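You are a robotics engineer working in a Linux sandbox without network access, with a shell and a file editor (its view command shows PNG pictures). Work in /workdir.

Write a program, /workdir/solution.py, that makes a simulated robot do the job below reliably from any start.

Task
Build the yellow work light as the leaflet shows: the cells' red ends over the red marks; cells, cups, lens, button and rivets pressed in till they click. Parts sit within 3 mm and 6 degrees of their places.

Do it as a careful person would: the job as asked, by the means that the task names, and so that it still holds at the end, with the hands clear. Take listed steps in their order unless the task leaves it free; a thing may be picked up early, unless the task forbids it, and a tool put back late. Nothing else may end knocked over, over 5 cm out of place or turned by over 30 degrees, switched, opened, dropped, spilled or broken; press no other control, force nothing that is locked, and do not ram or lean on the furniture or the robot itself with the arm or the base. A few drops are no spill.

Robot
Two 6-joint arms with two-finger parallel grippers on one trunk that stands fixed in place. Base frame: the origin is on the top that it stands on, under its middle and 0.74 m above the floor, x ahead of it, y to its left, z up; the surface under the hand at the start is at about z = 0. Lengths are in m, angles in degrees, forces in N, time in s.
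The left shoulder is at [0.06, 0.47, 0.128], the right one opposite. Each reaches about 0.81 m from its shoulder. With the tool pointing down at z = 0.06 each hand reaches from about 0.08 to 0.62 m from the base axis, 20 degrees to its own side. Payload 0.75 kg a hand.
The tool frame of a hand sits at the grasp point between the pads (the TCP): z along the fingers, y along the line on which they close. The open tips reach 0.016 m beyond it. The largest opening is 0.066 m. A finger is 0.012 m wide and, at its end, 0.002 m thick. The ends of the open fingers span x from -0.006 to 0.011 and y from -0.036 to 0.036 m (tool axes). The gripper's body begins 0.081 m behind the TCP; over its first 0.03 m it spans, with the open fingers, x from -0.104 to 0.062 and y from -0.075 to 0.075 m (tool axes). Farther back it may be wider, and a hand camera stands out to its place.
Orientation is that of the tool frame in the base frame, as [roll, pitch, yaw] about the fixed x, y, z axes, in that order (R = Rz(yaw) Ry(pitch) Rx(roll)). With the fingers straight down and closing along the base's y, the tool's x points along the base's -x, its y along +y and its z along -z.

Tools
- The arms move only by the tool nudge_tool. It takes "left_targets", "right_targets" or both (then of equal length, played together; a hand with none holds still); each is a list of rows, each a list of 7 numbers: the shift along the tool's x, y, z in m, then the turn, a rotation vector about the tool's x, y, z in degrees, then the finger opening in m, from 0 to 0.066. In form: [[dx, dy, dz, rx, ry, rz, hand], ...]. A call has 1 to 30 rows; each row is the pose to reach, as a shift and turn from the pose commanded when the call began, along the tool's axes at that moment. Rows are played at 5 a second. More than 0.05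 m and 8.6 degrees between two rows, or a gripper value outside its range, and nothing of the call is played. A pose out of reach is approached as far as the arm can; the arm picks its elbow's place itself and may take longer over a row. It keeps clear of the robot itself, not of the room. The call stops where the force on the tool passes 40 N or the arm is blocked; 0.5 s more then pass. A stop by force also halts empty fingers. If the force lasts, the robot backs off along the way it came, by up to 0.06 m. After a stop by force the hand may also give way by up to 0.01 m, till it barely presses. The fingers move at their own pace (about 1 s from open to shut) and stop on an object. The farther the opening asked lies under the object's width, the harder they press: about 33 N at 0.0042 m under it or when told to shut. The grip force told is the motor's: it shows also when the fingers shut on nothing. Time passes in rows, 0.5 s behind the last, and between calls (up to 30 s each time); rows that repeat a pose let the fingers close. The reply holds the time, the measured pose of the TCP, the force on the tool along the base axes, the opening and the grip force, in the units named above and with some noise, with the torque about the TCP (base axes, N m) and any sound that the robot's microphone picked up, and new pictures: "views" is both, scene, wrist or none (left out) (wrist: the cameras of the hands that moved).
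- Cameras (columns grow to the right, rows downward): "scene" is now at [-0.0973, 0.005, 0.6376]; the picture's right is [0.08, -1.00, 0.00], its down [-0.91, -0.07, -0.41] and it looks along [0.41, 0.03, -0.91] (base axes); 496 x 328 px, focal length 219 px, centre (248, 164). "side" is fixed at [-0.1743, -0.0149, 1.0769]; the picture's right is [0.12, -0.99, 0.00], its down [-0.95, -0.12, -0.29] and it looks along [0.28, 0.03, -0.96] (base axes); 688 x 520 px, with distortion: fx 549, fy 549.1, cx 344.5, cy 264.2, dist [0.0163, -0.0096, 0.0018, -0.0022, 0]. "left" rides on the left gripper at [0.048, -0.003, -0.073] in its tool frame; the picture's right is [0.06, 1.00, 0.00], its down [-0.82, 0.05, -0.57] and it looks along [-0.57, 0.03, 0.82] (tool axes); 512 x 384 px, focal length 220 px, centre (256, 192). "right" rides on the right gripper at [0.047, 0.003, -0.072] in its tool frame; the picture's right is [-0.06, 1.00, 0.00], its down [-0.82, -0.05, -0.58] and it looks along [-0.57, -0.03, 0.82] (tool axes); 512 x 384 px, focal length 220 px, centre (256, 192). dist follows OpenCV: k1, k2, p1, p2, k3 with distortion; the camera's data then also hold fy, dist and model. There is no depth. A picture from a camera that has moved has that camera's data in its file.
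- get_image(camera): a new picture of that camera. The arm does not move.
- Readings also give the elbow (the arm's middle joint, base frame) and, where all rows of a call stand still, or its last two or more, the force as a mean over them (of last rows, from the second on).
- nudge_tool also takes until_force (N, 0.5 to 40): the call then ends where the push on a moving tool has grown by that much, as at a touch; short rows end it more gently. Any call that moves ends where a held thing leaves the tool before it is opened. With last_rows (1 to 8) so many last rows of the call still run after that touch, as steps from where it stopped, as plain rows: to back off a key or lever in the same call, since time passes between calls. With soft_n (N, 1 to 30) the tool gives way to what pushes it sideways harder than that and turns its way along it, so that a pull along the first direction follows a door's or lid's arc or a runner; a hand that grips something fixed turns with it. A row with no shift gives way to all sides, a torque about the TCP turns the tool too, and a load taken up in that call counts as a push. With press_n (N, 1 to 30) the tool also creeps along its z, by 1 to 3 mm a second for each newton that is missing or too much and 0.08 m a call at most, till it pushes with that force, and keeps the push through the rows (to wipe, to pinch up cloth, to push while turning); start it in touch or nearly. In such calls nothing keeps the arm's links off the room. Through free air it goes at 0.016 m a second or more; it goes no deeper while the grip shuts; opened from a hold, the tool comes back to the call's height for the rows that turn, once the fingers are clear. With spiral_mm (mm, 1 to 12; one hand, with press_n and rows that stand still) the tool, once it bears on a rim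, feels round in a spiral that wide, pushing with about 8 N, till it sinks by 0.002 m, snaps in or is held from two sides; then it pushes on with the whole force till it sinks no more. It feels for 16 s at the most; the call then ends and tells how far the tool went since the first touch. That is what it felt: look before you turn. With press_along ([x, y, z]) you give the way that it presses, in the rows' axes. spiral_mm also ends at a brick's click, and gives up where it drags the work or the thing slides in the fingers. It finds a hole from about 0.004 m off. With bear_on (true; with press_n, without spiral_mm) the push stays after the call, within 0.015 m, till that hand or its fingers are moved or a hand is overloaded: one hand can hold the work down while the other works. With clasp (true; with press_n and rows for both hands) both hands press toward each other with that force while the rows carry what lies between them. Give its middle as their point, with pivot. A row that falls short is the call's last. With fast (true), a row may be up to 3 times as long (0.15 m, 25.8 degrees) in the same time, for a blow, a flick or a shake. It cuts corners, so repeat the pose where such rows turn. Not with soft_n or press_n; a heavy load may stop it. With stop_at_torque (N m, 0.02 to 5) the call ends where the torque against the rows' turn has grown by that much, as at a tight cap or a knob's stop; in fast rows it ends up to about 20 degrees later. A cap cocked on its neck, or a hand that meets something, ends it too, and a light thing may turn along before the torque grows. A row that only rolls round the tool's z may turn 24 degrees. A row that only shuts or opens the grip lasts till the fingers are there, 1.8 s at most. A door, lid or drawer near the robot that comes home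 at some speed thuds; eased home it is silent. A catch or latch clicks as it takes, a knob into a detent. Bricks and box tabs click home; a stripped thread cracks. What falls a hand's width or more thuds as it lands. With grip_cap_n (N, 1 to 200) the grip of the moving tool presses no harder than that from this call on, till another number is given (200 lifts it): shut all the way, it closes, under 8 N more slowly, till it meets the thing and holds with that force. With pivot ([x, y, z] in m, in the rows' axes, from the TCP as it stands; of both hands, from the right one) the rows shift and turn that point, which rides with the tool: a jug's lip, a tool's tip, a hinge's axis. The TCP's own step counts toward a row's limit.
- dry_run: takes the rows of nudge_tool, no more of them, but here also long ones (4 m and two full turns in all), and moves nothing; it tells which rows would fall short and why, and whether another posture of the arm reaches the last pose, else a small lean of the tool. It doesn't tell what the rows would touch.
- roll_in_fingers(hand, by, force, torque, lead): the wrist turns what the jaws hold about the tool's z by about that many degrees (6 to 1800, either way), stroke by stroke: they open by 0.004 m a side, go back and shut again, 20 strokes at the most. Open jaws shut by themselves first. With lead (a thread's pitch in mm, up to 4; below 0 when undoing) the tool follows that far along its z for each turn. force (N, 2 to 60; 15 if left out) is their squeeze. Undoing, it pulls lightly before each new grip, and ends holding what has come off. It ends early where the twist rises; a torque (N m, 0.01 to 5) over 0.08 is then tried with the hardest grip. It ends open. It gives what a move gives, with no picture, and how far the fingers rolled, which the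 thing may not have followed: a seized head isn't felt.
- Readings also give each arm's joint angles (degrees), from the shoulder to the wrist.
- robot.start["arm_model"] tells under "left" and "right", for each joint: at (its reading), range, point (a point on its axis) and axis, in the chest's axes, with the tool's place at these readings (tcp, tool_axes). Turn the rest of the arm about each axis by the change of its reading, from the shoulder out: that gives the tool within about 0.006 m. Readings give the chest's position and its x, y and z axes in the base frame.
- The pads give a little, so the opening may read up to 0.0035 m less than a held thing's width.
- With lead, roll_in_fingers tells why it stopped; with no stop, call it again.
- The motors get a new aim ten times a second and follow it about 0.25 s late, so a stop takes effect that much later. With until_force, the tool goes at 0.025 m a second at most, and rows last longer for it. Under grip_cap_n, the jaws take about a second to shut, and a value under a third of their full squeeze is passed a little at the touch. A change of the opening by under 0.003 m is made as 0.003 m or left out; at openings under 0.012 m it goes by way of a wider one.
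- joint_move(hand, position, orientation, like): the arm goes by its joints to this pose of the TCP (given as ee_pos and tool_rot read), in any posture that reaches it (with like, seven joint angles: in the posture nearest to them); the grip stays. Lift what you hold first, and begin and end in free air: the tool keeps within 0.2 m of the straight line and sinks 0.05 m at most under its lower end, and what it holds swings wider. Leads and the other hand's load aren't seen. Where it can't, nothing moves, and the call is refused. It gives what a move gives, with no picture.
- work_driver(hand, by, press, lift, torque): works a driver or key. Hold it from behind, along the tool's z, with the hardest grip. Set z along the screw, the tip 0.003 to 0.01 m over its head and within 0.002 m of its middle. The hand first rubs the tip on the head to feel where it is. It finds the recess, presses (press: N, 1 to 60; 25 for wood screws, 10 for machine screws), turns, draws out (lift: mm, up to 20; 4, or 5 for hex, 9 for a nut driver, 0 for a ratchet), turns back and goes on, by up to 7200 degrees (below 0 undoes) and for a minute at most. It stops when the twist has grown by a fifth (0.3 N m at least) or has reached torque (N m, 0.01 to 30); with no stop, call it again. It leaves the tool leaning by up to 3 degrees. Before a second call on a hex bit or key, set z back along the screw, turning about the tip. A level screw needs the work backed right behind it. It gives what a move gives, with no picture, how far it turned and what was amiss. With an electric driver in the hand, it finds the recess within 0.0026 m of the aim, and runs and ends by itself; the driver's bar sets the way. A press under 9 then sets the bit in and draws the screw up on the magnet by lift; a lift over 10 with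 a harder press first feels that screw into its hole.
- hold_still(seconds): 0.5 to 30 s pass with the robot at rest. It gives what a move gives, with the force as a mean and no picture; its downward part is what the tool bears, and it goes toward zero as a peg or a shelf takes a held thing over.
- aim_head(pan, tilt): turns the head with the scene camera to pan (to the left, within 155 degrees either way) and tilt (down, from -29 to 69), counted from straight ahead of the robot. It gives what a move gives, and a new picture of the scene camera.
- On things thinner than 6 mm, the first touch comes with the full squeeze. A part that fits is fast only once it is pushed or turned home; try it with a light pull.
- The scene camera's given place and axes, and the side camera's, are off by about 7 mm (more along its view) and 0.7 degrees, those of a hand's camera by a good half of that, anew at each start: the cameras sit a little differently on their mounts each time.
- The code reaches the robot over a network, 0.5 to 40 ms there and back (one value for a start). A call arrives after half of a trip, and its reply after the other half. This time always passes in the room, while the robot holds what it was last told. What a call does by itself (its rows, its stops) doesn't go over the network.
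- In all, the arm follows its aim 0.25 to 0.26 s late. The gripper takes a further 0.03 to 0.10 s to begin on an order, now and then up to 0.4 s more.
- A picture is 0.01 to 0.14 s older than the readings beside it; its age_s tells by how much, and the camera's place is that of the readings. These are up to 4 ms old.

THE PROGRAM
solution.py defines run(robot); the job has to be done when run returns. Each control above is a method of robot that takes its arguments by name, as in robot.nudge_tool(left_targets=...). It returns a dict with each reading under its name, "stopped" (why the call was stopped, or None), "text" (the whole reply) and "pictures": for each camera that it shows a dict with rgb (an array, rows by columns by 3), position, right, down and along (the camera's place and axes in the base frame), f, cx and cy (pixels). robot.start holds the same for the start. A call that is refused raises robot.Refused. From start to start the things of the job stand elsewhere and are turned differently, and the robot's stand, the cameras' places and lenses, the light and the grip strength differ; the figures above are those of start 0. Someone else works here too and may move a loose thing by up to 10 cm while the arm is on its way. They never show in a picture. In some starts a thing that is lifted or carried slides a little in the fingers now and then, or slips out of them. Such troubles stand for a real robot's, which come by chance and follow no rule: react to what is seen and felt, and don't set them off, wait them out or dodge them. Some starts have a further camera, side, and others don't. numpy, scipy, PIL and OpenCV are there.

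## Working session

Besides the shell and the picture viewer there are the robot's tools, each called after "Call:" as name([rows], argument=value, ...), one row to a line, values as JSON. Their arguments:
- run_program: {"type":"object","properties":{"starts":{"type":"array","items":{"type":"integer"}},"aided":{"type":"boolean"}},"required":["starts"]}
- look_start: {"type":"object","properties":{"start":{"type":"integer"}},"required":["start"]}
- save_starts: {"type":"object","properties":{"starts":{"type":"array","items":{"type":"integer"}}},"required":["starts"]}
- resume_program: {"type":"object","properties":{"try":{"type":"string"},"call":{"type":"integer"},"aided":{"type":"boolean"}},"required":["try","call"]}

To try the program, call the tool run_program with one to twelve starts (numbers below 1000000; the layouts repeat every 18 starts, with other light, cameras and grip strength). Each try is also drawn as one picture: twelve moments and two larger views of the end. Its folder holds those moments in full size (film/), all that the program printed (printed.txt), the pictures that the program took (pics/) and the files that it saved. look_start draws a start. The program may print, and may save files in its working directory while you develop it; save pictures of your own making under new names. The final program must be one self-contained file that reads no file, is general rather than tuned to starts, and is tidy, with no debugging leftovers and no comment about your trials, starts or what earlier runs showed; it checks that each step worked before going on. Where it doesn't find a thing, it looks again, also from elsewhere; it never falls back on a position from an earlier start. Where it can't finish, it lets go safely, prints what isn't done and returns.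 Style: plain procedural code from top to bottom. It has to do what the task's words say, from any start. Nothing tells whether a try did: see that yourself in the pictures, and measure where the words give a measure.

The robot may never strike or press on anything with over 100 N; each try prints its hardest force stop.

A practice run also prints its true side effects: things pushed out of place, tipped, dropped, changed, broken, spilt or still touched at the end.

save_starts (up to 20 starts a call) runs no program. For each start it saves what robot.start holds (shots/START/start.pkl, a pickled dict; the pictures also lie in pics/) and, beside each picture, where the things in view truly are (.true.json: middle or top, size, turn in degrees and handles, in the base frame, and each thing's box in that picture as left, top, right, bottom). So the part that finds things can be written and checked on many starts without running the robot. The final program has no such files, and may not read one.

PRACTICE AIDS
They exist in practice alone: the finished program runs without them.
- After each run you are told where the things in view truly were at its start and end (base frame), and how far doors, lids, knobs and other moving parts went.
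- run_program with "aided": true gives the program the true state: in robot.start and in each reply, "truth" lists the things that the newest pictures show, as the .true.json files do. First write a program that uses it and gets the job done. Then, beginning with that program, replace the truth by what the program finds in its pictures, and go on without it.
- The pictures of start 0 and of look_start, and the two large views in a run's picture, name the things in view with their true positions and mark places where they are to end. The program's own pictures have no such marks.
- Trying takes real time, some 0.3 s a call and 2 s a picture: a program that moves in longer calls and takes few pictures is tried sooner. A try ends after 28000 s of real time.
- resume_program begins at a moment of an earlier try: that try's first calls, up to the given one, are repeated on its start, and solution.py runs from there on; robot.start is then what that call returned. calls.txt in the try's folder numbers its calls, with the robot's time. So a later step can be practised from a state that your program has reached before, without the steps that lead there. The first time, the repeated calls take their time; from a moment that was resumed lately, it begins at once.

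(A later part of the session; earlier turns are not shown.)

Call:
run_program(starts=[5015,5016,5017,5018,5019,5020,5021,5022,5023,5024,5025,5026], aided=true)

```text
start 5015: the program ran to its end; ended at 1187 s after 693 calls; force stops 0; side effects: none; picture: runs/033_start5015/film.png
truly, at the start (base frame, m): work light back middle [0.338, -0.051, 0.022], turned -85.0 degrees; switch board middle [0.461, 0.312, 0.012], turned 123.0 degrees; lamp strip middle [0.186, -0.275, 0.006], turned 172.0 degrees; work light front middle [0.289, -0.452, 0.017], turned -143.0 degrees; lithium cell middle [0.401, 0.082, 0.009], turned 92.0 degrees; lithium cell middle [0.094, 0.266, 0.009], turned 34.0 degrees; beam cup middle [0.232, -0.004, 0.008], turned 4.0 degrees; beam cup middle [0.177, -0.031, 0.008], turned -150.0 degrees; beam cup middle [0.53, -0.405, 0.008], turned 71.0 degrees; beam cup middle [0.248, -0.151, 0.008], turned -26.0 degrees; bar lens middle [0.472, 0.068, 0.006], turned -87.0 degrees; rubber button middle [0.272, -0.036, 0.009], turned -96.0 degrees; push rivet middle [0.467, -0.092, 0.006], turned 72.0 degrees; push rivet middle [0.126, 0.033, 0.006], turned -105.0 degrees; push rivet middle [0.21, 0.102, 0.006], turned 142.0 degrees; parts stand middle [0.298, 0.21, 0.011], turned -90.0 degrees
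truly, at the end (base frame, m): work light back middle [0.231, 0.034, 0.022], turned -14.0 degrees; switch board middle [0.303, 0.016, 0.034], turned 165.0 degrees; lamp strip middle [0.215, 0.039, 0.025], turned -14.0 degrees; work light front middle [0.231, 0.034, 0.031], turned -14.0 degrees; lithium cell middle [0.245, 0.031, 0.013], turned -14.0 degrees; lithium cell middle [0.174, 0.049, 0.013], turned -14.0 degrees; beam cup middle [0.166, 0.052, 0.036], turned 94.0 degrees; beam cup middle [0.232, 0.035, 0.036], turned -119.0 degrees; beam cup middle [0.264, 0.026, 0.036], turned 72.0 degrees; beam cup middle [0.199, 0.043, 0.036], turned 65.0 degrees; bar lens middle [0.214, 0.039, 0.051], turned 165.0 degrees; rubber button middle [0.303, 0.016, 0.049], turned -21.0 degrees; push rivet middle [0.329, 0.029, 0.046], turned -40.0 degrees; push rivet middle [0.133, 0.04, 0.046], turned 130.0 degrees; push rivet middle [0.143, 0.077, 0.046], turned 120.0 degrees; push rivet middle [0.319, -0.008, 0.046], turned 46.0 degrees
Trying again: the cell has moved
The work light is built.
657  1186 END cpu 54

start 5016: the program ran to its end; ended at 1361 s after 766 calls; force stops 0; side effects: none; picture: runs/033_start5016/film.png
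truly, at the start (base frame, m): work light back middle [0.353, 0.195, 0.022], turned -97.0 degrees; switch board middle [0.423, 0.002, 0.012], turned -27.0 degrees; lamp strip middle [0.335, -0.019, 0.006], turned 86.0 degrees; work light front middle [0.43, -0.2, 0.017], turned -171.0 degrees; lithium cell middle [0.229, 0.545, 0.009], turned 158.0 degrees; lithium cell middle [0.474, 0.285, 0.009], turned 57.0 degrees; beam cup middle [0.176, 0.039, 0.008], turned -48.0 degrees; beam cup middle [0.449, 0.198, 0.008], turned 109.0 degrees; beam cup middle [0.485, -0.035, 0.008], turned 90.0 degrees; beam cup middle [0.257, -0.26, 0.008], turned -178.0 degrees; bar lens middle [0.272, 0.21, 0.006], turned 95.0 degrees; rubber button middle [0.368, 0.496, 0.009], turned 47.0 degrees; push rivet middle [0.424, 0.36, 0.006], turned -151.0 degrees; push rivet middle [0.504, 0.162, 0.006], turned 66.0 degrees; push rivet middle [0.24, 0.064, 0.006], turned 141.0 degrees; push rivet middle [0.465, 0.069, 0.006], turned 106.0 degrees
truly, at the end (base frame, m): work light back middle [0.243, -0.036, 0.022], turned 13.0 degrees; switch board middle [0.316, -0.02, 0.034], turned 13.0 degrees; lamp strip middle [0.226, -0.04, 0.025], turned 13.0 degrees; work light front middle [0.244, -0.037, 0.031], turned 13.0 degrees; lithium cell middle [0.186, -0.05, 0.013], turned 13.0 degrees; lithium cell middle [0.257, -0.033, 0.013], turned 13.0 degrees; beam cup middle [0.21, -0.044, 0.036], turned -123.0 degrees; beam cup middle [0.243, -0.036, 0.036], turned 124.0 degrees; beam cup middle [0.276, -0.029, 0.036], turned 74.0 degrees; beam cup middle [0.177, -0.052, 0.036], turned -26.0 degrees; bar lens middle [0.228, -0.041, 0.051], turned 13.0 degrees; rubber button middle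 [0.316, -0.02, 0.049], turned 61.0 degrees; push rivet middle [0.154, -0.077, 0.046], turned -167.0 degrees; push rivet middle [0.146, -0.04, 0.046], turned -91.0 degrees; push rivet middle [0.333, 0.004, 0.046], turned 13.0 degrees; push rivet middle [0.341, -0.033, 0.046], turned 89.0 degrees
Trying again: the rivet has moved
The work light is built.
747  1361 END cpu 88

start 5017: the program ran to its end; ended at 1182 s after 789 calls; force stops 0; side effects: none; picture: runs/033_start5017/film.png
truly, at the start (base frame, m): work light back middle [0.142, 0.129, 0.022], turned -106.0 degrees; switch board middle [-0.018, 0.191, 0.012], turned 32.0 degrees; lamp strip middle [0.186, -0.163, 0.006], turned -61.0 degrees; work light front middle [0.391, -0.254, 0.017], turned 40.0 degrees; lithium cell middle [0.36, 0.271, 0.009], turned 28.0 degrees; lithium cell middle [0.242, 0.332, 0.014], turned 149.0 degrees; beam cup middle [0.21, -0.393, 0.008], turned 160.0 degrees; beam cup middle [0.252, 0.166, 0.008], turned -151.0 degrees; beam cup middle [0.356, -0.072, 0.008], turned -80.0 degrees; beam cup middle [0.014, -0.088, 0.008], turned 72.0 degrees; bar lens middle [0.335, 0.037, 0.006], turned -155.0 degrees; rubber button middle [-0.018, 0.282, 0.009], turned 97.0 degrees; push rivet middle [0.47, 0.395, 0.006], turned -113.0 degrees; push rivet middle [0.421, 0.229, 0.006], turned 23.0 degrees; push rivet middle [0.345, 0.113, 0.006], turned -61.0 degrees; push rivet middle [0.33, 0.201, 0.006], turned 93.0 degrees
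truly, at the end (base frame, m): work light back middle [0.24, 0.035, 0.022], turned -14.0 degrees; switch board middle [0.312, 0.017, 0.034], turned 166.0 degrees; lamp strip middle [0.223, 0.039, 0.025], turned -14.0 degrees; work light front middle [0.24, 0.034, 0.031], turned -14.0 degrees; lithium cell middle [0.254, 0.031, 0.013], turned -14.0 degrees; lithium cell middle [0.183, 0.049, 0.013], turned -14.0 degrees; beam cup middle [0.273, 0.027, 0.036], turned 130.0 degrees; beam cup middle [0.174, 0.051, 0.036], turned 75.0 degrees; beam cup middle [0.24, 0.035, 0.036], turned -126.0 degrees; beam cup middle [0.207, 0.043, 0.036], turned -64.0 degrees; bar lens middle [0.223, 0.039, 0.051], turned -14.0 degrees; rubber button middle [0.312, 0.017, 0.049], turned -175.0 degrees; push rivet middle [0.152, 0.076, 0.046], turned 125.0 degrees; push rivet middle [0.328, -0.007, 0.046], turned -150.0 degrees; push rivet middle [0.338, 0.029, 0.046], turned 90.0 degrees; push rivet middle [0.142, 0.04, 0.046], turned 151.0 degrees
Trying again: the cell has moved
The work light is built.
648  1182 END cpu 43

start 5018: the program ran to its end; ended at 1262 s after 732 calls; force stops 0; side effects: none; picture: runs/033_start5018/film.png
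truly, at the start (base frame, m): work light back middle [0.18, 0.036, 0.022], turned 156.0 degrees; switch board middle [0.434, -0.072, 0.012], turned -84.0 degrees; lamp strip middle [0.067, -0.089, 0.006], turned -175.0 degrees; work light front middle [0.434, -0.365, 0.017], turned -1.0 degrees; lithium cell middle [0.218, 0.43, 0.009], turned -155.0 degrees; lithium cell middle [0.059, 0.191, 0.009], turned -63.0 degrees; beam cup middle [0.268, -0.31, 0.008], turned 106.0 degrees; beam cup middle [0.188, -0.111, 0.008], turned -28.0 degrees; beam cup middle [0.267, -0.228, 0.008], turned 152.0 degrees; beam cup middle [0.213, -0.351, 0.008], turned 17.0 degrees; bar lens middle [0.329, -0.146, 0.006], turned 179.0 degrees; rubber button middle [0.276, 0.157, 0.009], turned -123.0 degrees; push rivet middle [0.323, 0.136, 0.006], turned 13.0 degrees; push rivet middle [0.191, 0.224, 0.012], turned -94.0 degrees; push rivet middle [0.417, 0.05, 0.006], turned 28.0 degrees; push rivet middle [0.396, 0.265, 0.006], turned 124.0 degrees
truly, at the end (base frame, m): work light back middle [0.237, 0.032, 0.022], turned 166.0 degrees; switch board middle [0.165, 0.049, 0.034], turned -14.0 degrees; lamp strip middle [0.253, 0.028, 0.025], turned 166.0 degrees; work light front middle [0.237, 0.032, 0.031], turned 166.0 degrees; lithium cell middle [0.294, 0.018, 0.013], turned 167.0 degrees; lithium cell middle [0.223, 0.035, 0.013], turned 166.0 degrees; beam cup middle [0.27, 0.024, 0.036], turned 62.0 degrees; beam cup middle [0.204, 0.04, 0.036], turned 62.0 degrees; beam cup middle [0.237, 0.032, 0.036], turned -117.0 degrees; beam cup middle [0.303, 0.016, 0.036], turned -45.0 degrees; bar lens middle [0.254, 0.028, 0.051], turned 166.0 degrees; rubber button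 middle [0.165, 0.049, 0.049], turned 103.0 degrees; push rivet middle [0.148, 0.073, 0.046], turned 133.0 degrees; push rivet middle [0.334, 0.028, 0.046], turned 64.0 degrees; push rivet middle [0.139, 0.036, 0.046], turned 139.0 degrees; push rivet middle [0.326, -0.009, 0.046], turned -60.0 degrees
Trying again: stopped in row 5 (left hand): the held thing left the tool; the commanded pose is now the measured one
Trying again: stopped in row 1 (right hand): the held thing left the tool; the commanded pose is now the measured one
The work light is built.
707  1262 END cpu 79

start 5019: the program ran to its end; ended at 1225 s after 764 calls; force stops 0; side effects: none; picture: runs/033_start5019/film.png
truly, at the start (base frame, m): work light back middle [0.272, 0.02, 0.022], turned 82.0 degrees; switch board middle [0.081, 0.051, 0.012], turned -157.0 degrees; lamp strip middle [0.111, -0.244, 0.006], turned 138.0 degrees; work light front middle [0.362, -0.214, 0.017], turned -77.0 degrees; lithium cell middle [0.32, 0.201, 0.009], turned -19.0 degrees; lithium cell middle [-0.034, 0.164, 0.009], turned 52.0 degrees; beam cup middle [0.15, -0.077, 0.008], turned 159.0 degrees; beam cup middle [0.275, -0.136, 0.008], turned -131.0 degrees; beam cup middle [0.146, -0.367, 0.008], turned 102.0 degrees; beam cup middle [0.408, -0.38, 0.008], turned 102.0 degrees; bar lens middle [0.372, -0.006, 0.006], turned -88.0 degrees; rubber button middle [0.329, 0.327, 0.009], turned -36.0 degrees; push rivet middle [0.38, 0.2, 0.006], turned 120.0 degrees; push rivet middle [0.175, 0.36, 0.006], turned -81.0 degrees; push rivet middle [0.189, 0.42, 0.006], turned 29.0 degrees; push rivet middle [0.161, 0.044, 0.006], turned 69.0 degrees
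truly, at the end (base frame, m): work light back middle [0.237, 0.027, 0.022], turned -30.0 degrees; switch board middle [0.302, -0.01, 0.034], turned 150.0 degrees; lamp strip middle [0.222, 0.035, 0.025], turned -30.0 degrees; work light front middle [0.238, 0.026, 0.031], turned -30.0 degrees; lithium cell middle [0.249, 0.02, 0.013], turned -30.0 degrees; lithium cell middle [0.186, 0.056, 0.013], turned -29.0 degrees; beam cup middle [0.266, 0.01, 0.036], turned -157.0 degrees; beam cup middle [0.237, 0.027, 0.036], turned -43.0 degrees; beam cup middle [0.178, 0.061, 0.036], turned -153.0 degrees; beam cup middle [0.207, 0.044, 0.036], turned -138.0 degrees; bar lens middle [0.223, 0.035, 0.051], turned -30.0 degrees; rubber button middle [0.302, -0.01, 0.049], turned -37.0 degrees; push rivet middle [0.33, -0.005, 0.046], turned 117.0 degrees; push rivet middle [0.311, -0.037, 0.046], turned -31.0 degrees; push rivet middle [0.163, 0.091, 0.046], turned 121.0 degrees; push rivet middle [0.144, 0.058, 0.046], turned 149.0 degrees
Trying again: the cell is not in the fingers
The work light is built.
687  1225 END cpu 50

start 5020: the program ran to its end; ended at 1387 s after 800 calls; force stops 0; side effects: none; picture: runs/033_start5020/film.png
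truly, at the start (base frame, m): work light back middle [0.286, 0.068, 0.022], turned 158.0 degrees; switch board middle [0.407, 0.203, 0.012], turned 20.0 degrees; lamp strip middle [0.132, -0.101, 0.006], turned 92.0 degrees; work light front middle [0.404, -0.327, 0.017], turned 76.0 degrees; lithium cell middle [0.228, 0.215, 0.015], turned 78.0 degrees; lithium cell middle [0.36, 0.424, 0.009], turned 177.0 degrees; beam cup middle [0.212, -0.035, 0.008], turned 56.0 degrees; beam cup middle [0.355, -0.477, 0.008], turned -22.0 degrees; beam cup middle [0.311, -0.119, 0.008], turned -45.0 degrees; beam cup middle [0.228, -0.249, 0.008], turned -176.0 degrees; bar lens middle [0.447, 0.001, 0.006], turned 78.0 degrees; rubber button middle [0.087, 0.235, 0.009], turned 151.0 degrees; push rivet middle [0.317, 0.258, 0.006], turned 37.0 degrees; push rivet middle [0.311, -0.037, 0.006], turned -123.0 degrees; push rivet middle [0.282, 0.375, 0.006], turned 71.0 degrees; leaflet middle [0.592, 0.0, 0.133], turned -90.0 degrees
truly, at the end (base frame, m): work light back middle [0.239, 0.033, 0.022], turned -16.0 degrees; switch board middle [0.311, 0.013, 0.034], turned 164.0 degrees; lamp strip middle [0.223, 0.038, 0.025], turned -16.0 degrees; work light front middle [0.24, 0.033, 0.031], turned -16.0 degrees; lithium cell middle [0.182, 0.049, 0.014], turned -16.0 degrees; lithium cell middle [0.253, 0.03, 0.013], turned -16.0 degrees; beam cup middle [0.273, 0.024, 0.036], turned 115.0 degrees; beam cup middle [0.207, 0.043, 0.036], turned 128.0 degrees; beam cup middle [0.24, 0.033, 0.036], turned -91.0 degrees; beam cup middle [0.174, 0.052, 0.036], turned -72.0 degrees; bar lens middle [0.223, 0.038, 0.051], turned -16.0 degrees; rubber button middle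 [0.311, 0.013, 0.049], turned -136.0 degrees; push rivet middle [0.327, -0.011, 0.046], turned 30.0 degrees; push rivet middle [0.337, 0.026, 0.046], turned 82.0 degrees; push rivet middle [0.142, 0.041, 0.046], turned -119.0 degrees; push rivet middle [0.152, 0.078, 0.046], turned 118.0 degrees
Trying again: the rivet has moved
Trying again: the lens does not go in
Trying again: the lens does not go in
The work light is built.
800  1387 END cpu 47

start 5021: the program ran to its end; ended at 1082 s after 632 calls; force stops 0; side effects: none; picture: runs/033_start5021/film.png
truly, at the start (base frame, m): work light back middle [0.279, -0.048, 0.022], turned 85.0 degrees; switch board middle [0.361, 0.227, 0.012], turned 62.0 degrees; lamp strip middle [0.114, -0.25, 0.006], turned 2.0 degrees; work light front middle [0.421, -0.332, 0.017], turned 3.0 degrees; lithium cell middle [0.071, 0.325, 0.009], turned 39.0 degrees; lithium cell middle [0.491, 0.301, 0.009], turned -162.0 degrees; beam cup middle [0.366, -0.23, 0.008], turned -142.0 degrees; beam cup middle [0.253, 0.111, 0.008], turned 29.0 degrees; beam cup middle [0.365, -0.019, 0.008], turned -176.0 degrees; beam cup middle [0.298, -0.204, 0.008], turned 1.0 degrees; bar lens middle [0.423, 0.105, 0.006], turned -68.0 degrees; rubber button middle [0.494, 0.252, 0.009], turned -136.0 degrees; push rivet middle [0.346, 0.101, 0.006], turned 20.0 degrees; push rivet middle [0.334, 0.324, 0.006], turned 91.0 degrees; push rivet middle [0.144, 0.077, 0.006], turned 43.0 degrees; push rivet middle [0.129, 0.178, 0.006], turned 125.0 degrees
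truly, at the end (base frame, m): work light back middle [0.213, -0.02, 0.022], turned -150.0 degrees; switch board middle [0.149, -0.057, 0.034], turned 30.0 degrees; lamp strip middle [0.228, -0.011, 0.025], turned -150.0 degrees; work light front middle [0.213, -0.02, 0.031], turned -150.0 degrees; lithium cell middle [0.265, 0.01, 0.013], turned -150.0 degrees; lithium cell middle [0.201, -0.027, 0.013], turned -150.0 degrees; beam cup middle [0.243, -0.003, 0.036], turned -141.0 degrees; beam cup middle [0.213, -0.02, 0.036], turned -29.0 degrees; beam cup middle [0.184, -0.037, 0.036], turned -25.0 degrees; beam cup middle [0.272, 0.015, 0.036], turned -13.0 degrees; bar lens middle [0.228, -0.011, 0.051], turned 30.0 degrees; rubber button middle [0.149, -0.057, 0.049], turned -60.0 degrees; push rivet middle [0.14, -0.084, 0.046], turned -126.0 degrees; push rivet middle [0.287, 0.045, 0.046], turned 54.0 degrees; push rivet middle [0.306, 0.012, 0.046], turned -15.0 degrees; parts stand middle [0.248, 0.26, 0.011], turned -90.0 degrees
The work light is built.
602  1082 END cpu 39

start 5022: the program ran to its end; ended at 1142 s after 703 calls; force stops 0; side effects: none; picture: runs/033_start5022/film.png
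truly, at the start (base frame, m): work light back middle [0.325, -0.036, 0.022], turned -90.0 degrees; switch board middle [0.17, 0.152, 0.012], turned -168.0 degrees; lamp strip middle [0.297, -0.383, 0.006], turned 84.0 degrees; work light front middle [0.378, -0.296, 0.017], turned -93.0 degrees; lithium cell middle [0.161, 0.041, 0.009], turned -40.0 degrees; lithium cell middle [0.086, 0.139, 0.009], turned 151.0 degrees; beam cup middle [0.428, -0.112, 0.008], turned -114.0 degrees; beam cup middle [0.475, -0.358, 0.008], turned -175.0 degrees; beam cup middle [0.193, -0.353, 0.008], turned 179.0 degrees; beam cup middle [0.051, -0.259, 0.008], turned -10.0 degrees; bar lens middle [0.432, 0.115, 0.006], turned 61.0 degrees; rubber button middle [0.384, 0.225, 0.009], turned 130.0 degrees; push rivet middle [0.086, 0.344, 0.006], turned 54.0 degrees; push rivet middle [0.336, 0.332, 0.006], turned -4.0 degrees; push rivet middle [0.316, 0.141, 0.006], turned -115.0 degrees; push rivet middle [0.328, 0.151, 0.006], turned 24.0 degrees
truly, at the end (base frame, m): work light back middle [0.247, -0.038, 0.022], turned 14.0 degrees; switch board middle [0.319, -0.02, 0.034], turned -166.0 degrees; lamp strip middle [0.23, -0.042, 0.025], turned 14.0 degrees; work light front middle [0.247, -0.038, 0.031], turned 14.0 degrees; lithium cell middle [0.261, -0.035, 0.013], turned 14.0 degrees; lithium cell middle [0.19, -0.053, 0.013], turned 14.0 degrees; beam cup middle [0.28, -0.03, 0.036], turned -160.0 degrees; beam cup middle [0.247, -0.038, 0.036], turned -162.0 degrees; beam cup middle [0.181, -0.055, 0.036], turned -31.0 degrees; beam cup middle [0.214, -0.046, 0.036], turned 72.0 degrees; bar lens middle [0.23, -0.043, 0.051], turned -166.0 degrees; rubber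 button middle [0.319, -0.02, 0.049], turned -172.0 degrees; push rivet middle [0.159, -0.08, 0.046], turned -138.0 degrees; push rivet middle [0.149, -0.043, 0.046], turned 122.0 degrees; push rivet middle [0.336, 0.004, 0.046], turned -74.0 degrees; push rivet middle [0.345, -0.033, 0.046], turned 56.0 degrees
Trying again: the strip has moved
Trying again: the rivet cannot be gripped
The work light is built.
627  1142 END cpu 74

start 5023: the program ran to its end; ended at 1086 s after 701 calls; force stops 0; side effects: none; picture: runs/033_start5023/film.png
truly, at the start (base frame, m): work light back middle [0.362, -0.215, 0.022], turned -103.0 degrees; switch board middle [0.493, -0.003, 0.012], turned -18.0 degrees; lamp strip middle [0.363, -0.432, 0.006], turned 1.0 degrees; work light front middle [0.48, -0.214, 0.017], turned -91.0 degrees; lithium cell middle [0.312, 0.254, 0.009], turned 157.0 degrees; lithium cell middle [0.551, 0.255, 0.009], turned 30.0 degrees; beam cup middle [0.187, -0.103, 0.008], turned -22.0 degrees; beam cup middle [0.384, -0.052, 0.008], turned -5.0 degrees; beam cup middle [0.22, -0.388, 0.008], turned 120.0 degrees; beam cup middle [0.118, -0.204, 0.008], turned -44.0 degrees; bar lens middle [0.493, 0.144, 0.006], turned -94.0 degrees; rubber button middle [0.468, -0.062, 0.009], turned 13.0 degrees; push rivet middle [0.246, 0.22, 0.006], turned -169.0 degrees; push rivet middle [0.257, 0.149, 0.012], turned 16.0 degrees; push rivet middle [0.368, 0.059, 0.006], turned -150.0 degrees; push rivet middle [0.423, 0.247, 0.006], turned -113.0 degrees
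truly, at the end (base frame, m): work light back middle [0.171, 0.057, 0.022], turned -89.0 degrees; switch board middle [0.172, -0.017, 0.034], turned -89.0 degrees; lamp strip middle [0.172, 0.074, 0.025], turned -89.0 degrees; work light front middle [0.171, 0.057, 0.031], turned -90.0 degrees; lithium cell middle [0.171, 0.116, 0.013], turned -89.0 degrees; lithium cell middle [0.172, 0.043, 0.013], turned -90.0 degrees; beam cup middle [0.172, 0.057, 0.036], turned -22.0 degrees; beam cup middle [0.172, 0.023, 0.036], turned 21.0 degrees; beam cup middle [0.171, 0.125, 0.036], turned -90.0 degrees; beam cup middle [0.172, 0.091, 0.036], turned -44.0 degrees; bar lens middle [0.171, 0.074, 0.051], turned -90.0 degrees; rubber button middle [0.172, -0.017, 0.049], turned -122.0 degrees; push rivet middle [0.152, 0.153, 0.046], turned 88.0 degrees; push rivet middle [0.19, 0.153, 0.046], turned 92.0 degrees; push rivet middle [0.191, -0.039, 0.046], turned 15.0 degrees; push rivet middle [0.153, -0.039, 0.046], turned 51.0 degrees
Trying again: stopped in row 6 (left hand): the held thing left the tool; the commanded pose is now the measured one
Trying again: the cup has moved
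The work light is built.
610  1086 END cpu 42

start 5024: the program ran to its end; ended at 1104 s after 673 calls; force stops 0; side effects: none; picture: runs/033_start5024/film.png
truly, at the start (base frame, m): work light back middle [0.316, 0.074, 0.022], turned 87.0 degrees; switch board middle [0.394, 0.318, 0.012], turned -108.0 degrees; lamp strip middle [0.189, -0.087, 0.006], turned -92.0 degrees; work light front middle [0.507, -0.198, 0.017], turned 32.0 degrees; lithium cell middle [0.176, 0.31, 0.009], turned -67.0 degrees; lithium cell middle [0.327, 0.242, 0.009], turned -50.0 degrees; beam cup middle [0.166, 0.043, 0.008], turned -5.0 degrees; beam cup middle [0.243, 0.16, 0.008], turned 149.0 degrees; beam cup middle [0.409, -0.005, 0.008], turned 141.0 degrees; beam cup middle [0.304, -0.132, 0.008], turned 138.0 degrees; bar lens middle [0.472, 0.166, 0.006], turned -82.0 degrees; rubber button middle [0.383, 0.151, 0.009], turned 132.0 degrees; push rivet middle [0.482, 0.426, 0.006], turned 137.0 degrees; push rivet middle [0.456, 0.31, 0.006], turned 67.0 degrees; push rivet middle [0.387, 0.429, 0.006], turned 43.0 degrees; push rivet middle [0.398, 0.372, 0.006], turned 24.0 degrees
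truly, at the end (base frame, m): work light back middle [0.247, 0.038, 0.022], turned -14.0 degrees; switch board middle [0.319, 0.02, 0.034], turned -14.0 degrees; lamp strip middle [0.23, 0.043, 0.025], turned -14.0 degrees; work light front middle [0.247, 0.038, 0.031], turned -14.0 degrees; lithium cell middle [0.19, 0.052, 0.013], turned -14.0 degrees; lithium cell middle [0.261, 0.035, 0.013], turned -14.0 degrees; beam cup middle [0.181, 0.055, 0.036], turned -123.0 degrees; beam cup middle [0.214, 0.047, 0.036], turned 31.0 degrees; beam cup middle [0.28, 0.03, 0.036], turned -172.0 degrees; beam cup middle [0.247, 0.039, 0.036], turned 90.0 degrees; bar lens middle [0.23, 0.042, 0.051], turned 166.0 degrees; rubber button middle [0.319, 0.02, 0.049], turned 162.0 degrees; push rivet middle [0.336, -0.004, 0.046], turned 62.0 degrees; push rivet middle [0.345, 0.033, 0.046], turned 46.0 degrees; push rivet middle [0.149, 0.043, 0.046], turned 120.0 degrees; push rivet middle [0.159, 0.08, 0.046], turned 164.0 degrees
The work light is built.
641  1104 END cpu 43

start 5025: the program ran to its end; ended at 1249 s after 693 calls; force stops 0; side effects: none; picture: runs/033_start5025/film.png
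truly, at the start (base frame, m): work light back middle [0.244, 0.138, 0.022], turned 4.0 degrees; switch board middle [0.471, 0.184, 0.012], turned 139.0 degrees; lamp strip middle [0.132, -0.164, 0.006], turned 141.0 degrees; work light front middle [0.372, -0.311, 0.017], turned -95.0 degrees; lithium cell middle [0.36, 0.509, 0.009], turned 9.0 degrees; lithium cell middle [0.292, 0.389, 0.012], turned 163.0 degrees; beam cup middle [0.394, 0.007, 0.008], turned 61.0 degrees; beam cup middle [0.398, 0.099, 0.008], turned 42.0 degrees; beam cup middle [0.282, -0.092, 0.008], turned -140.0 degrees; beam cup middle [0.317, -0.018, 0.008], turned -71.0 degrees; bar lens middle [0.472, -0.084, 0.006], turned -104.0 degrees; rubber button middle [0.255, 0.023, 0.009], turned 75.0 degrees; push rivet middle [0.295, 0.046, 0.006], turned -160.0 degrees; push rivet middle [0.476, 0.233, 0.006], turned 58.0 degrees; push rivet middle [0.486, 0.092, 0.006], turned -10.0 degrees; push rivet middle [0.336, 0.231, 0.006], turned 41.0 degrees
truly, at the end (base frame, m): work light back middle [0.241, -0.03, 0.022], turned 16.0 degrees; switch board middle [0.312, -0.011, 0.034], turned -165.0 degrees; lamp strip middle [0.225, -0.035, 0.025], turned 15.0 degrees; work light front middle [0.241, -0.03, 0.031], turned 16.0 degrees; lithium cell middle [0.254, -0.027, 0.013], turned 16.0 degrees; lithium cell middle [0.184, -0.046, 0.013], turned 15.0 degrees; beam cup middle [0.274, -0.021, 0.036], turned 32.0 degrees; beam cup middle [0.241, -0.03, 0.036], turned 73.0 degrees; beam cup middle [0.208, -0.039, 0.036], turned -20.0 degrees; beam cup middle [0.175, -0.048, 0.036], turned -176.0 degrees; bar lens middle [0.225, -0.034, 0.051], turned 16.0 degrees; rubber button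 middle [0.312, -0.011, 0.049], turned -30.0 degrees; push rivet middle [0.339, -0.023, 0.046], turned 45.0 degrees; push rivet middle [0.328, 0.014, 0.046], turned -55.0 degrees; push rivet middle [0.154, -0.074, 0.046], turned -135.0 degrees; parts stand middle [0.362, 0.367, 0.011], turned -86.0 degrees
The work light is built.
693  1249 END cpu 54

start 5026: the program ran to its end; ended at 1143 s after 913 calls; force stops 1, the hardest at 40 N; side effects: none; picture: runs/033_start5026/film.png
truly, at the start (base frame, m): work light back middle [0.272, 0.086, 0.022], turned -89.0 degrees; switch board middle [0.201, 0.191, 0.012], turned 70.0 degrees; lamp strip middle [0.154, -0.246, 0.006], turned -163.0 degrees; work light front middle [0.39, -0.155, 0.017], turned 104.0 degrees; lithium cell middle [0.403, 0.228, 0.009], turned -175.0 degrees; lithium cell middle [0.396, 0.48, 0.009], turned -28.0 degrees; beam cup middle [0.355, 0.146, 0.008], turned -16.0 degrees; beam cup middle [0.301, -0.098, 0.008], turned -68.0 degrees; beam cup middle [0.116, 0.076, 0.008], turned 122.0 degrees; beam cup middle [0.305, -0.348, 0.008], turned -168.0 degrees; bar lens middle [0.409, 0.075, 0.006], turned -89.0 degrees; rubber button middle [0.217, 0.434, 0.009], turned -98.0 degrees; push rivet middle [0.198, 0.237, 0.006], turned 60.0 degrees; push rivet middle [0.428, 0.429, 0.006], turned -29.0 degrees; push rivet middle [0.2, 0.077, 0.006], turned -121.0 degrees; push rivet middle [0.102, 0.274, 0.006], turned -154.0 degrees
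truly, at the end (base frame, m): work light back middle [0.248, -0.026, 0.022], turned -165.0 degrees; switch board middle [0.176, -0.045, 0.034], turned 15.0 degrees; lamp strip middle [0.265, -0.021, 0.025], turned -165.0 degrees; work light front middle [0.248, -0.027, 0.031], turned -165.0 degrees; lithium cell middle [0.234, -0.03, 0.013], turned -165.0 degrees; lithium cell middle [0.305, -0.011, 0.014], turned -165.0 degrees; beam cup middle [0.248, -0.026, 0.036], turned 29.0 degrees; beam cup middle [0.215, -0.035, 0.036], turned 67.0 degrees; beam cup middle [0.281, -0.017, 0.036], turned 63.0 degrees; beam cup middle [0.314, -0.008, 0.036], turned 177.0 degrees; bar lens middle [0.264, -0.022, 0.051], turned 15.0 degrees; rubber button middle [0.176, -0.045, 0.049], turned 120.0 degrees; push rivet middle [0.346, -0.02, 0.046], turned 63.0 degrees; push rivet middle [0.15, -0.033, 0.046], turned 79.0 degrees; push rivet middle [0.16, -0.07, 0.046], turned 60.0 degrees; push rivet middle [0.336, 0.017, 0.046], turned 60.0 degrees
Trying again: the button has moved
The work light is built.
658  1143 END cpu 47
```

```bash
cd /workdir; for s in 5021 5025; do grep "DONE rivet" runs/033_start$s/trace.txt | tail -1 | cut -c1-300; done; a=$(grep -n "STEP 9 lens" runs/033_start5020/trace.txt | head -1 | cut -d: -f1); b=$(grep -n "DONE lens" runs/033_start5020/trace.txt | head -1 | cut -d: -f1); sed -n "$a,${b}p" runs/033_start5020/trace.txt | grep -v -E "reset|sight|track|align|fit back" | sed 's/  */ /g; s/ miss.*//' | cut -c1-190
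```

```text
600  1076 DONE rivet by hand [-0.3  0.4  4.9] back [0.213, -0.02, 0.022] -150.0 | lens[-17.5  -0.3  51. ] y-180 t0; button[73.9  0.  49. ] y90 t0; rivet[95.2 18.9 46. ] y24 t0; rivet[-96.6 -19.3  46. ] y-156 t0; rivet[-96.5  18.8  46. ] y135 t0
690  1243 DONE rivet by hand [-1.  -0.6  4. ] back [0.241, -0.03, 0.022] 16.0 | lens[-16.5   0.6  51. ] y0 t0; button[73.5 -1.3 49. ] y-46 t0; rivet[ 96.1 -20.3  46. ] y29 t0; rivet[95.8 18.3 46. ] y-71 t0; rivet[-95.8 -18.3  46. ] y-151 t0
374 671 STEP 9 lens
377 681 fit lens r28 s0.83 n117 step [ 1.8 1.1 0.8 -0.1 -0.1 0.3] at [447.4 4.5 0.8 77.9] 0.2s
377 681 inspect lens True
377 681 plan lens cost 6.8 right open 47 tool [ 439.6 -31.6 23.8 -179.9 10.1 -102.1] -> [256.6 30.3 67.3 180. 9.9 -15.7] 0.1s
380 691 fit lens r28 s0.87 n119 step [-1.8 -0.9 0.5 0.1 -0.1 -0.3] at [447.9 2.5 1.3 77.6] 0.1s
384 701 fit lens r9 s0.94 n116 step [-0.4 -1.1 -0.2 0. 0.7 -0.3] at [448.8 1.9 1.1 77.4] 0.0s
389 708 sink 0.8,0.8,8.7/3 1.5,1.3,4.7/4 1.1,1.2,0.9/3 0.9,1.0,0.4/4
390 709 grip 34.9 33.4
392 711 hold True step [-1. -0.1 2.5 0. -0.2 -0.4] open 34.9
397 722 hold True step [-2.6 0. 0.4 0. 1.8 0. ] open 34.9
400 728 sink -2.3,0.5,3.8/10 -2.0,1.4,3.2/12
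405 733 press 0.0,-0.2,-0.1/14 0.0,-0.2,-0.3/20 0.0,-0.2,-0.3/25 -0.0,-0.3,-0.4/30 0.0,-0.0,-0.2/1
411 743 hold True step [-0.6 0. 0. 0. 1.2 0.2] open 34.9
414 748 sink 0.2,0.9,5.8/8 0.1,1.1,5.3/14
419 753 press -0.1,-0.1,0.0/16 -0.1,-0.1,0.0/19 0.0,0.0,-0.3/23 0.0,0.0,-0.3/30 0.0,0.2,-0.3/-1
425 763 hold True step [-0.7 0. 0.1 0. 1.4 0.1] open 34.9
428 768 sink -0.2,0.4,5.7/7 -0.1,1.0,5.0/14
433 773 press 0.0,0.0,0.0/14 0.1,0.1,0.0/20 -0.0,-0.0,-0.0/26 -0.0,0.0,-0.1/32 0.1,0.2,0.0/-4
434 774 TROUBLE Trying again: the lens does not go in
437 781 hold True step [ 2.4 -0.1 -0.6 -0.1 0.8 0. ] open 34.9
440 786 sink -1.0,-1.3,1.3/4 -0.9,-1.2,0.1/4
445 791 fit lens r12 s0.90 n110 step [-0.9 0.3 0.4 -0. 0.2 0. ] at [447.3 -0.2 0.4 77.4] 0.0s
445 791 STEP 9 lens
447 795 fit lens r28 s0.95 n128 step [ 0.7 -0.6 0.1 0.1 0.2 0.3] at [448.1 0.3 0.5 77.7] 0.1s
447 795 inspect lens True
447 795 plan lens cost 8.7 right open 47 tool [ 440.3 -35.6 23.7 179.9 9.7 -102.3] -> [185.3 50.3 66.7 180. 10.2 164.9] 0.1s
450 803 fit lens r9 s0.94 n117 step [-1.1 0.3 0.3 -0.1 0.3 -0.3] at [447.5 -0.7 0.8 77.4] 0.0s
452 806 sink -0.0,-0.9,3.1/4 0.2,-0.1,0.3/4
453 807 grip 35.1 32.6
455 809 hold True step [-1.4 -0.1 2.1 -0. -0.3 0.1] open 35.1
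460 820 hold True step [ 0.1 0.1 -0.4 0.1 0.1 -0.1] open 35.1
464 827 sink -0.2,0.2,5.2/3 -0.0,0.5,4.4/12 -0.0,0.7,4.3/14
469 832 press 0.1,0.1,-0.0/12 0.1,0.1,-0.1/16 0.1,0.0,-0.2/27 0.1,0.0,-0.2/31 -0.1,0.6,0.7/-2
475 842 hold True step [-0.1 0. -0.2 0. 0.3 -0. ] open 35.1
478 847 sink -0.1,0.8,4.9/8 -0.1,0.9,4.6/13
483 852 press 0.1,-0.0,-0.1/14 0.1,-0.1,-0.7/20 -0.0,-0.1,-0.7/22 -0.0,-0.1,-0.7/27 -0.1,-0.2,-0.0/0
489 862 hold True step [-0. 0. -0.2 0. -0. 0. ] open 35.1
493 869 sink -0.4,0.2,4.6/10 -0.3,0.7,4.4/14
498 874 press -0.0,-0.0,-0.4/16 0.0,-0.0,-0.4/20 -0.0,-0.0,-0.4/23 0.0,-0.1,-0.5/30 -0.0,0.0,0.2/-1
499 875 TROUBLE Trying again: the lens does not go in
502 882 hold True step [-0.1 -0.1 0.2 -0. -0. 0.1] open 35.1
505 887 sink 0.1,-1.0,1.3/5 0.3,-0.6,0.9/6
510 892 fit lens r12 s0.94 n118 step [-1.1 -0.1 0.3 -0. 0.1 -0.1] at [447.4 -2.9 0.3 77.2] 0.0s
510 892 STEP 9 lens
512 896 fit lens r28 s0.95 n129 step [ 0.7 -0.3 0.1 0.1 0.2 0.3] at [447.9 -2.2 0.4 77.5] 0.1s
512 896 inspect lens True
512 896 plan lens cost 8.8 right open 47 tool [ 454.4 27.3 21.6 -179.9 -19.7 77.5] -> [251.2 34. 65.1 179.9 -20.1 -15.4] 0.1s
517 910 fit lens r9 s0.83 n115 step [-0.4 0.4 1.6 -0. -0.4 -0.1] at [447.4 -2.5 2. 77.5] 0.1s
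518 912 sink -1.0,0.2,0.5/4
519 913 grip 34.9 32.7
521 915 hold True step [-1.1 -0. 2.7 -0.1 1.2 0.1] open 34.9
527 931 hold True step [-0. -0. -0. -0. 0.4 0. ] open 34.9
532 940 sink 0.2,0.8,5.9/6 -0.4,1.2,4.4/12 -0.4,1.3,4.3/12
537 945 press 0.1,-0.0,-0.1/10 0.1,-0.1,-0.8/18 0.1,-0.1,-0.8/26 0.1,-0.1,-0.8/26 0.1,0.0,-0.0/2
543 955 hold True step [ 0. -0.1 -0.2 0. 0.1 -0.1] open 34.9
546 960 sink -0.7,0.3,4.4/8 -0.6,0.6,4.4/10
551 965 press 0.0,-0.3,-0.0/14 0.0,-0.4,-0.5/17 0.0,-0.4,-0.5/18 0.1,-0.1,-0.9/29 0.0,-0.2,-0.2/0
555 970 tamp back [0.238, 0.035, 0.022] -16.0 | cup[34.2 0.4 36. ] y132 t0; cup[-33.5 0.8 36. ] y144 t0; cup[ 1. 0.3 36. ] y-75 t0; cup[-67.7 0.3 36. ] y-56 t0; lens[-16.5 -0.6 52. ] y1 t0
560 980 sink -0.4,-0.5,14.2/4 -0.3,0.6,13.9/15
564 984 TEXT heard: snap
565 985 press -0.1,0.1,-0.0/16 -0.1,0.1,-0.1/24 -0.1,0.1,-0.1/24 -0.2,-0.3,-1.1/30 -0.2,-0.3,-1.1/-2
567 988 DONE lens by hand [-1.1 0. 1.8] back [0.238, 0.035, 0.022] -16.0 | cup[33.9 1.4 36. ] y132 t0; cup[-33.5 0.8 36. ] y144 t0; cup[ 0.7 1.2 36. ] y-75 t0; cup[-67.7 0.3 36. ] y-56 t0; l
```

```bash
cd /workdir; ls; wc -l src/*; cat tools/mk.sh; ls runs | tail -5
```

```text
exp
pics
runs
shots
solution.py
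src
src_018
src_019
src_021
src_023
src_024
src_027
src_029
start0
tools
v
    62 src/10_geom.py
    75 src/20_shapes.py
    65 src/25_parts.py
    49 src/27_job.py
   227 src/30_vision.py
    45 src/35_fingers.py
   145 src/40_arms.py
   100 src/45_room.py
   177 src/47_moves.py
   191 src/50_survey.py
   363 src/60_look.py
   158 src/70_plan.py
   352 src/80_work.py
    77 src/90_run.py
  2086 total
#!/bin/bash
# mk.sh [stop step] [resume checkpoint]; mk.sh final
cd /workdir
if [ "$1" = final ]; then cat src/[0-9]*.py > solution.py; else
(cat src/[0-9]*.py tools/hooks.py; echo "_STOP, _RESUME = ${1:-99}, '$2'") > solution.py; fi
python3 -c "import ast;ast.parse(open('solution.py').read())" && wc -l solution.py
033_start5022
033_start5023
033_start5024
033_start5025
033_start5026
```

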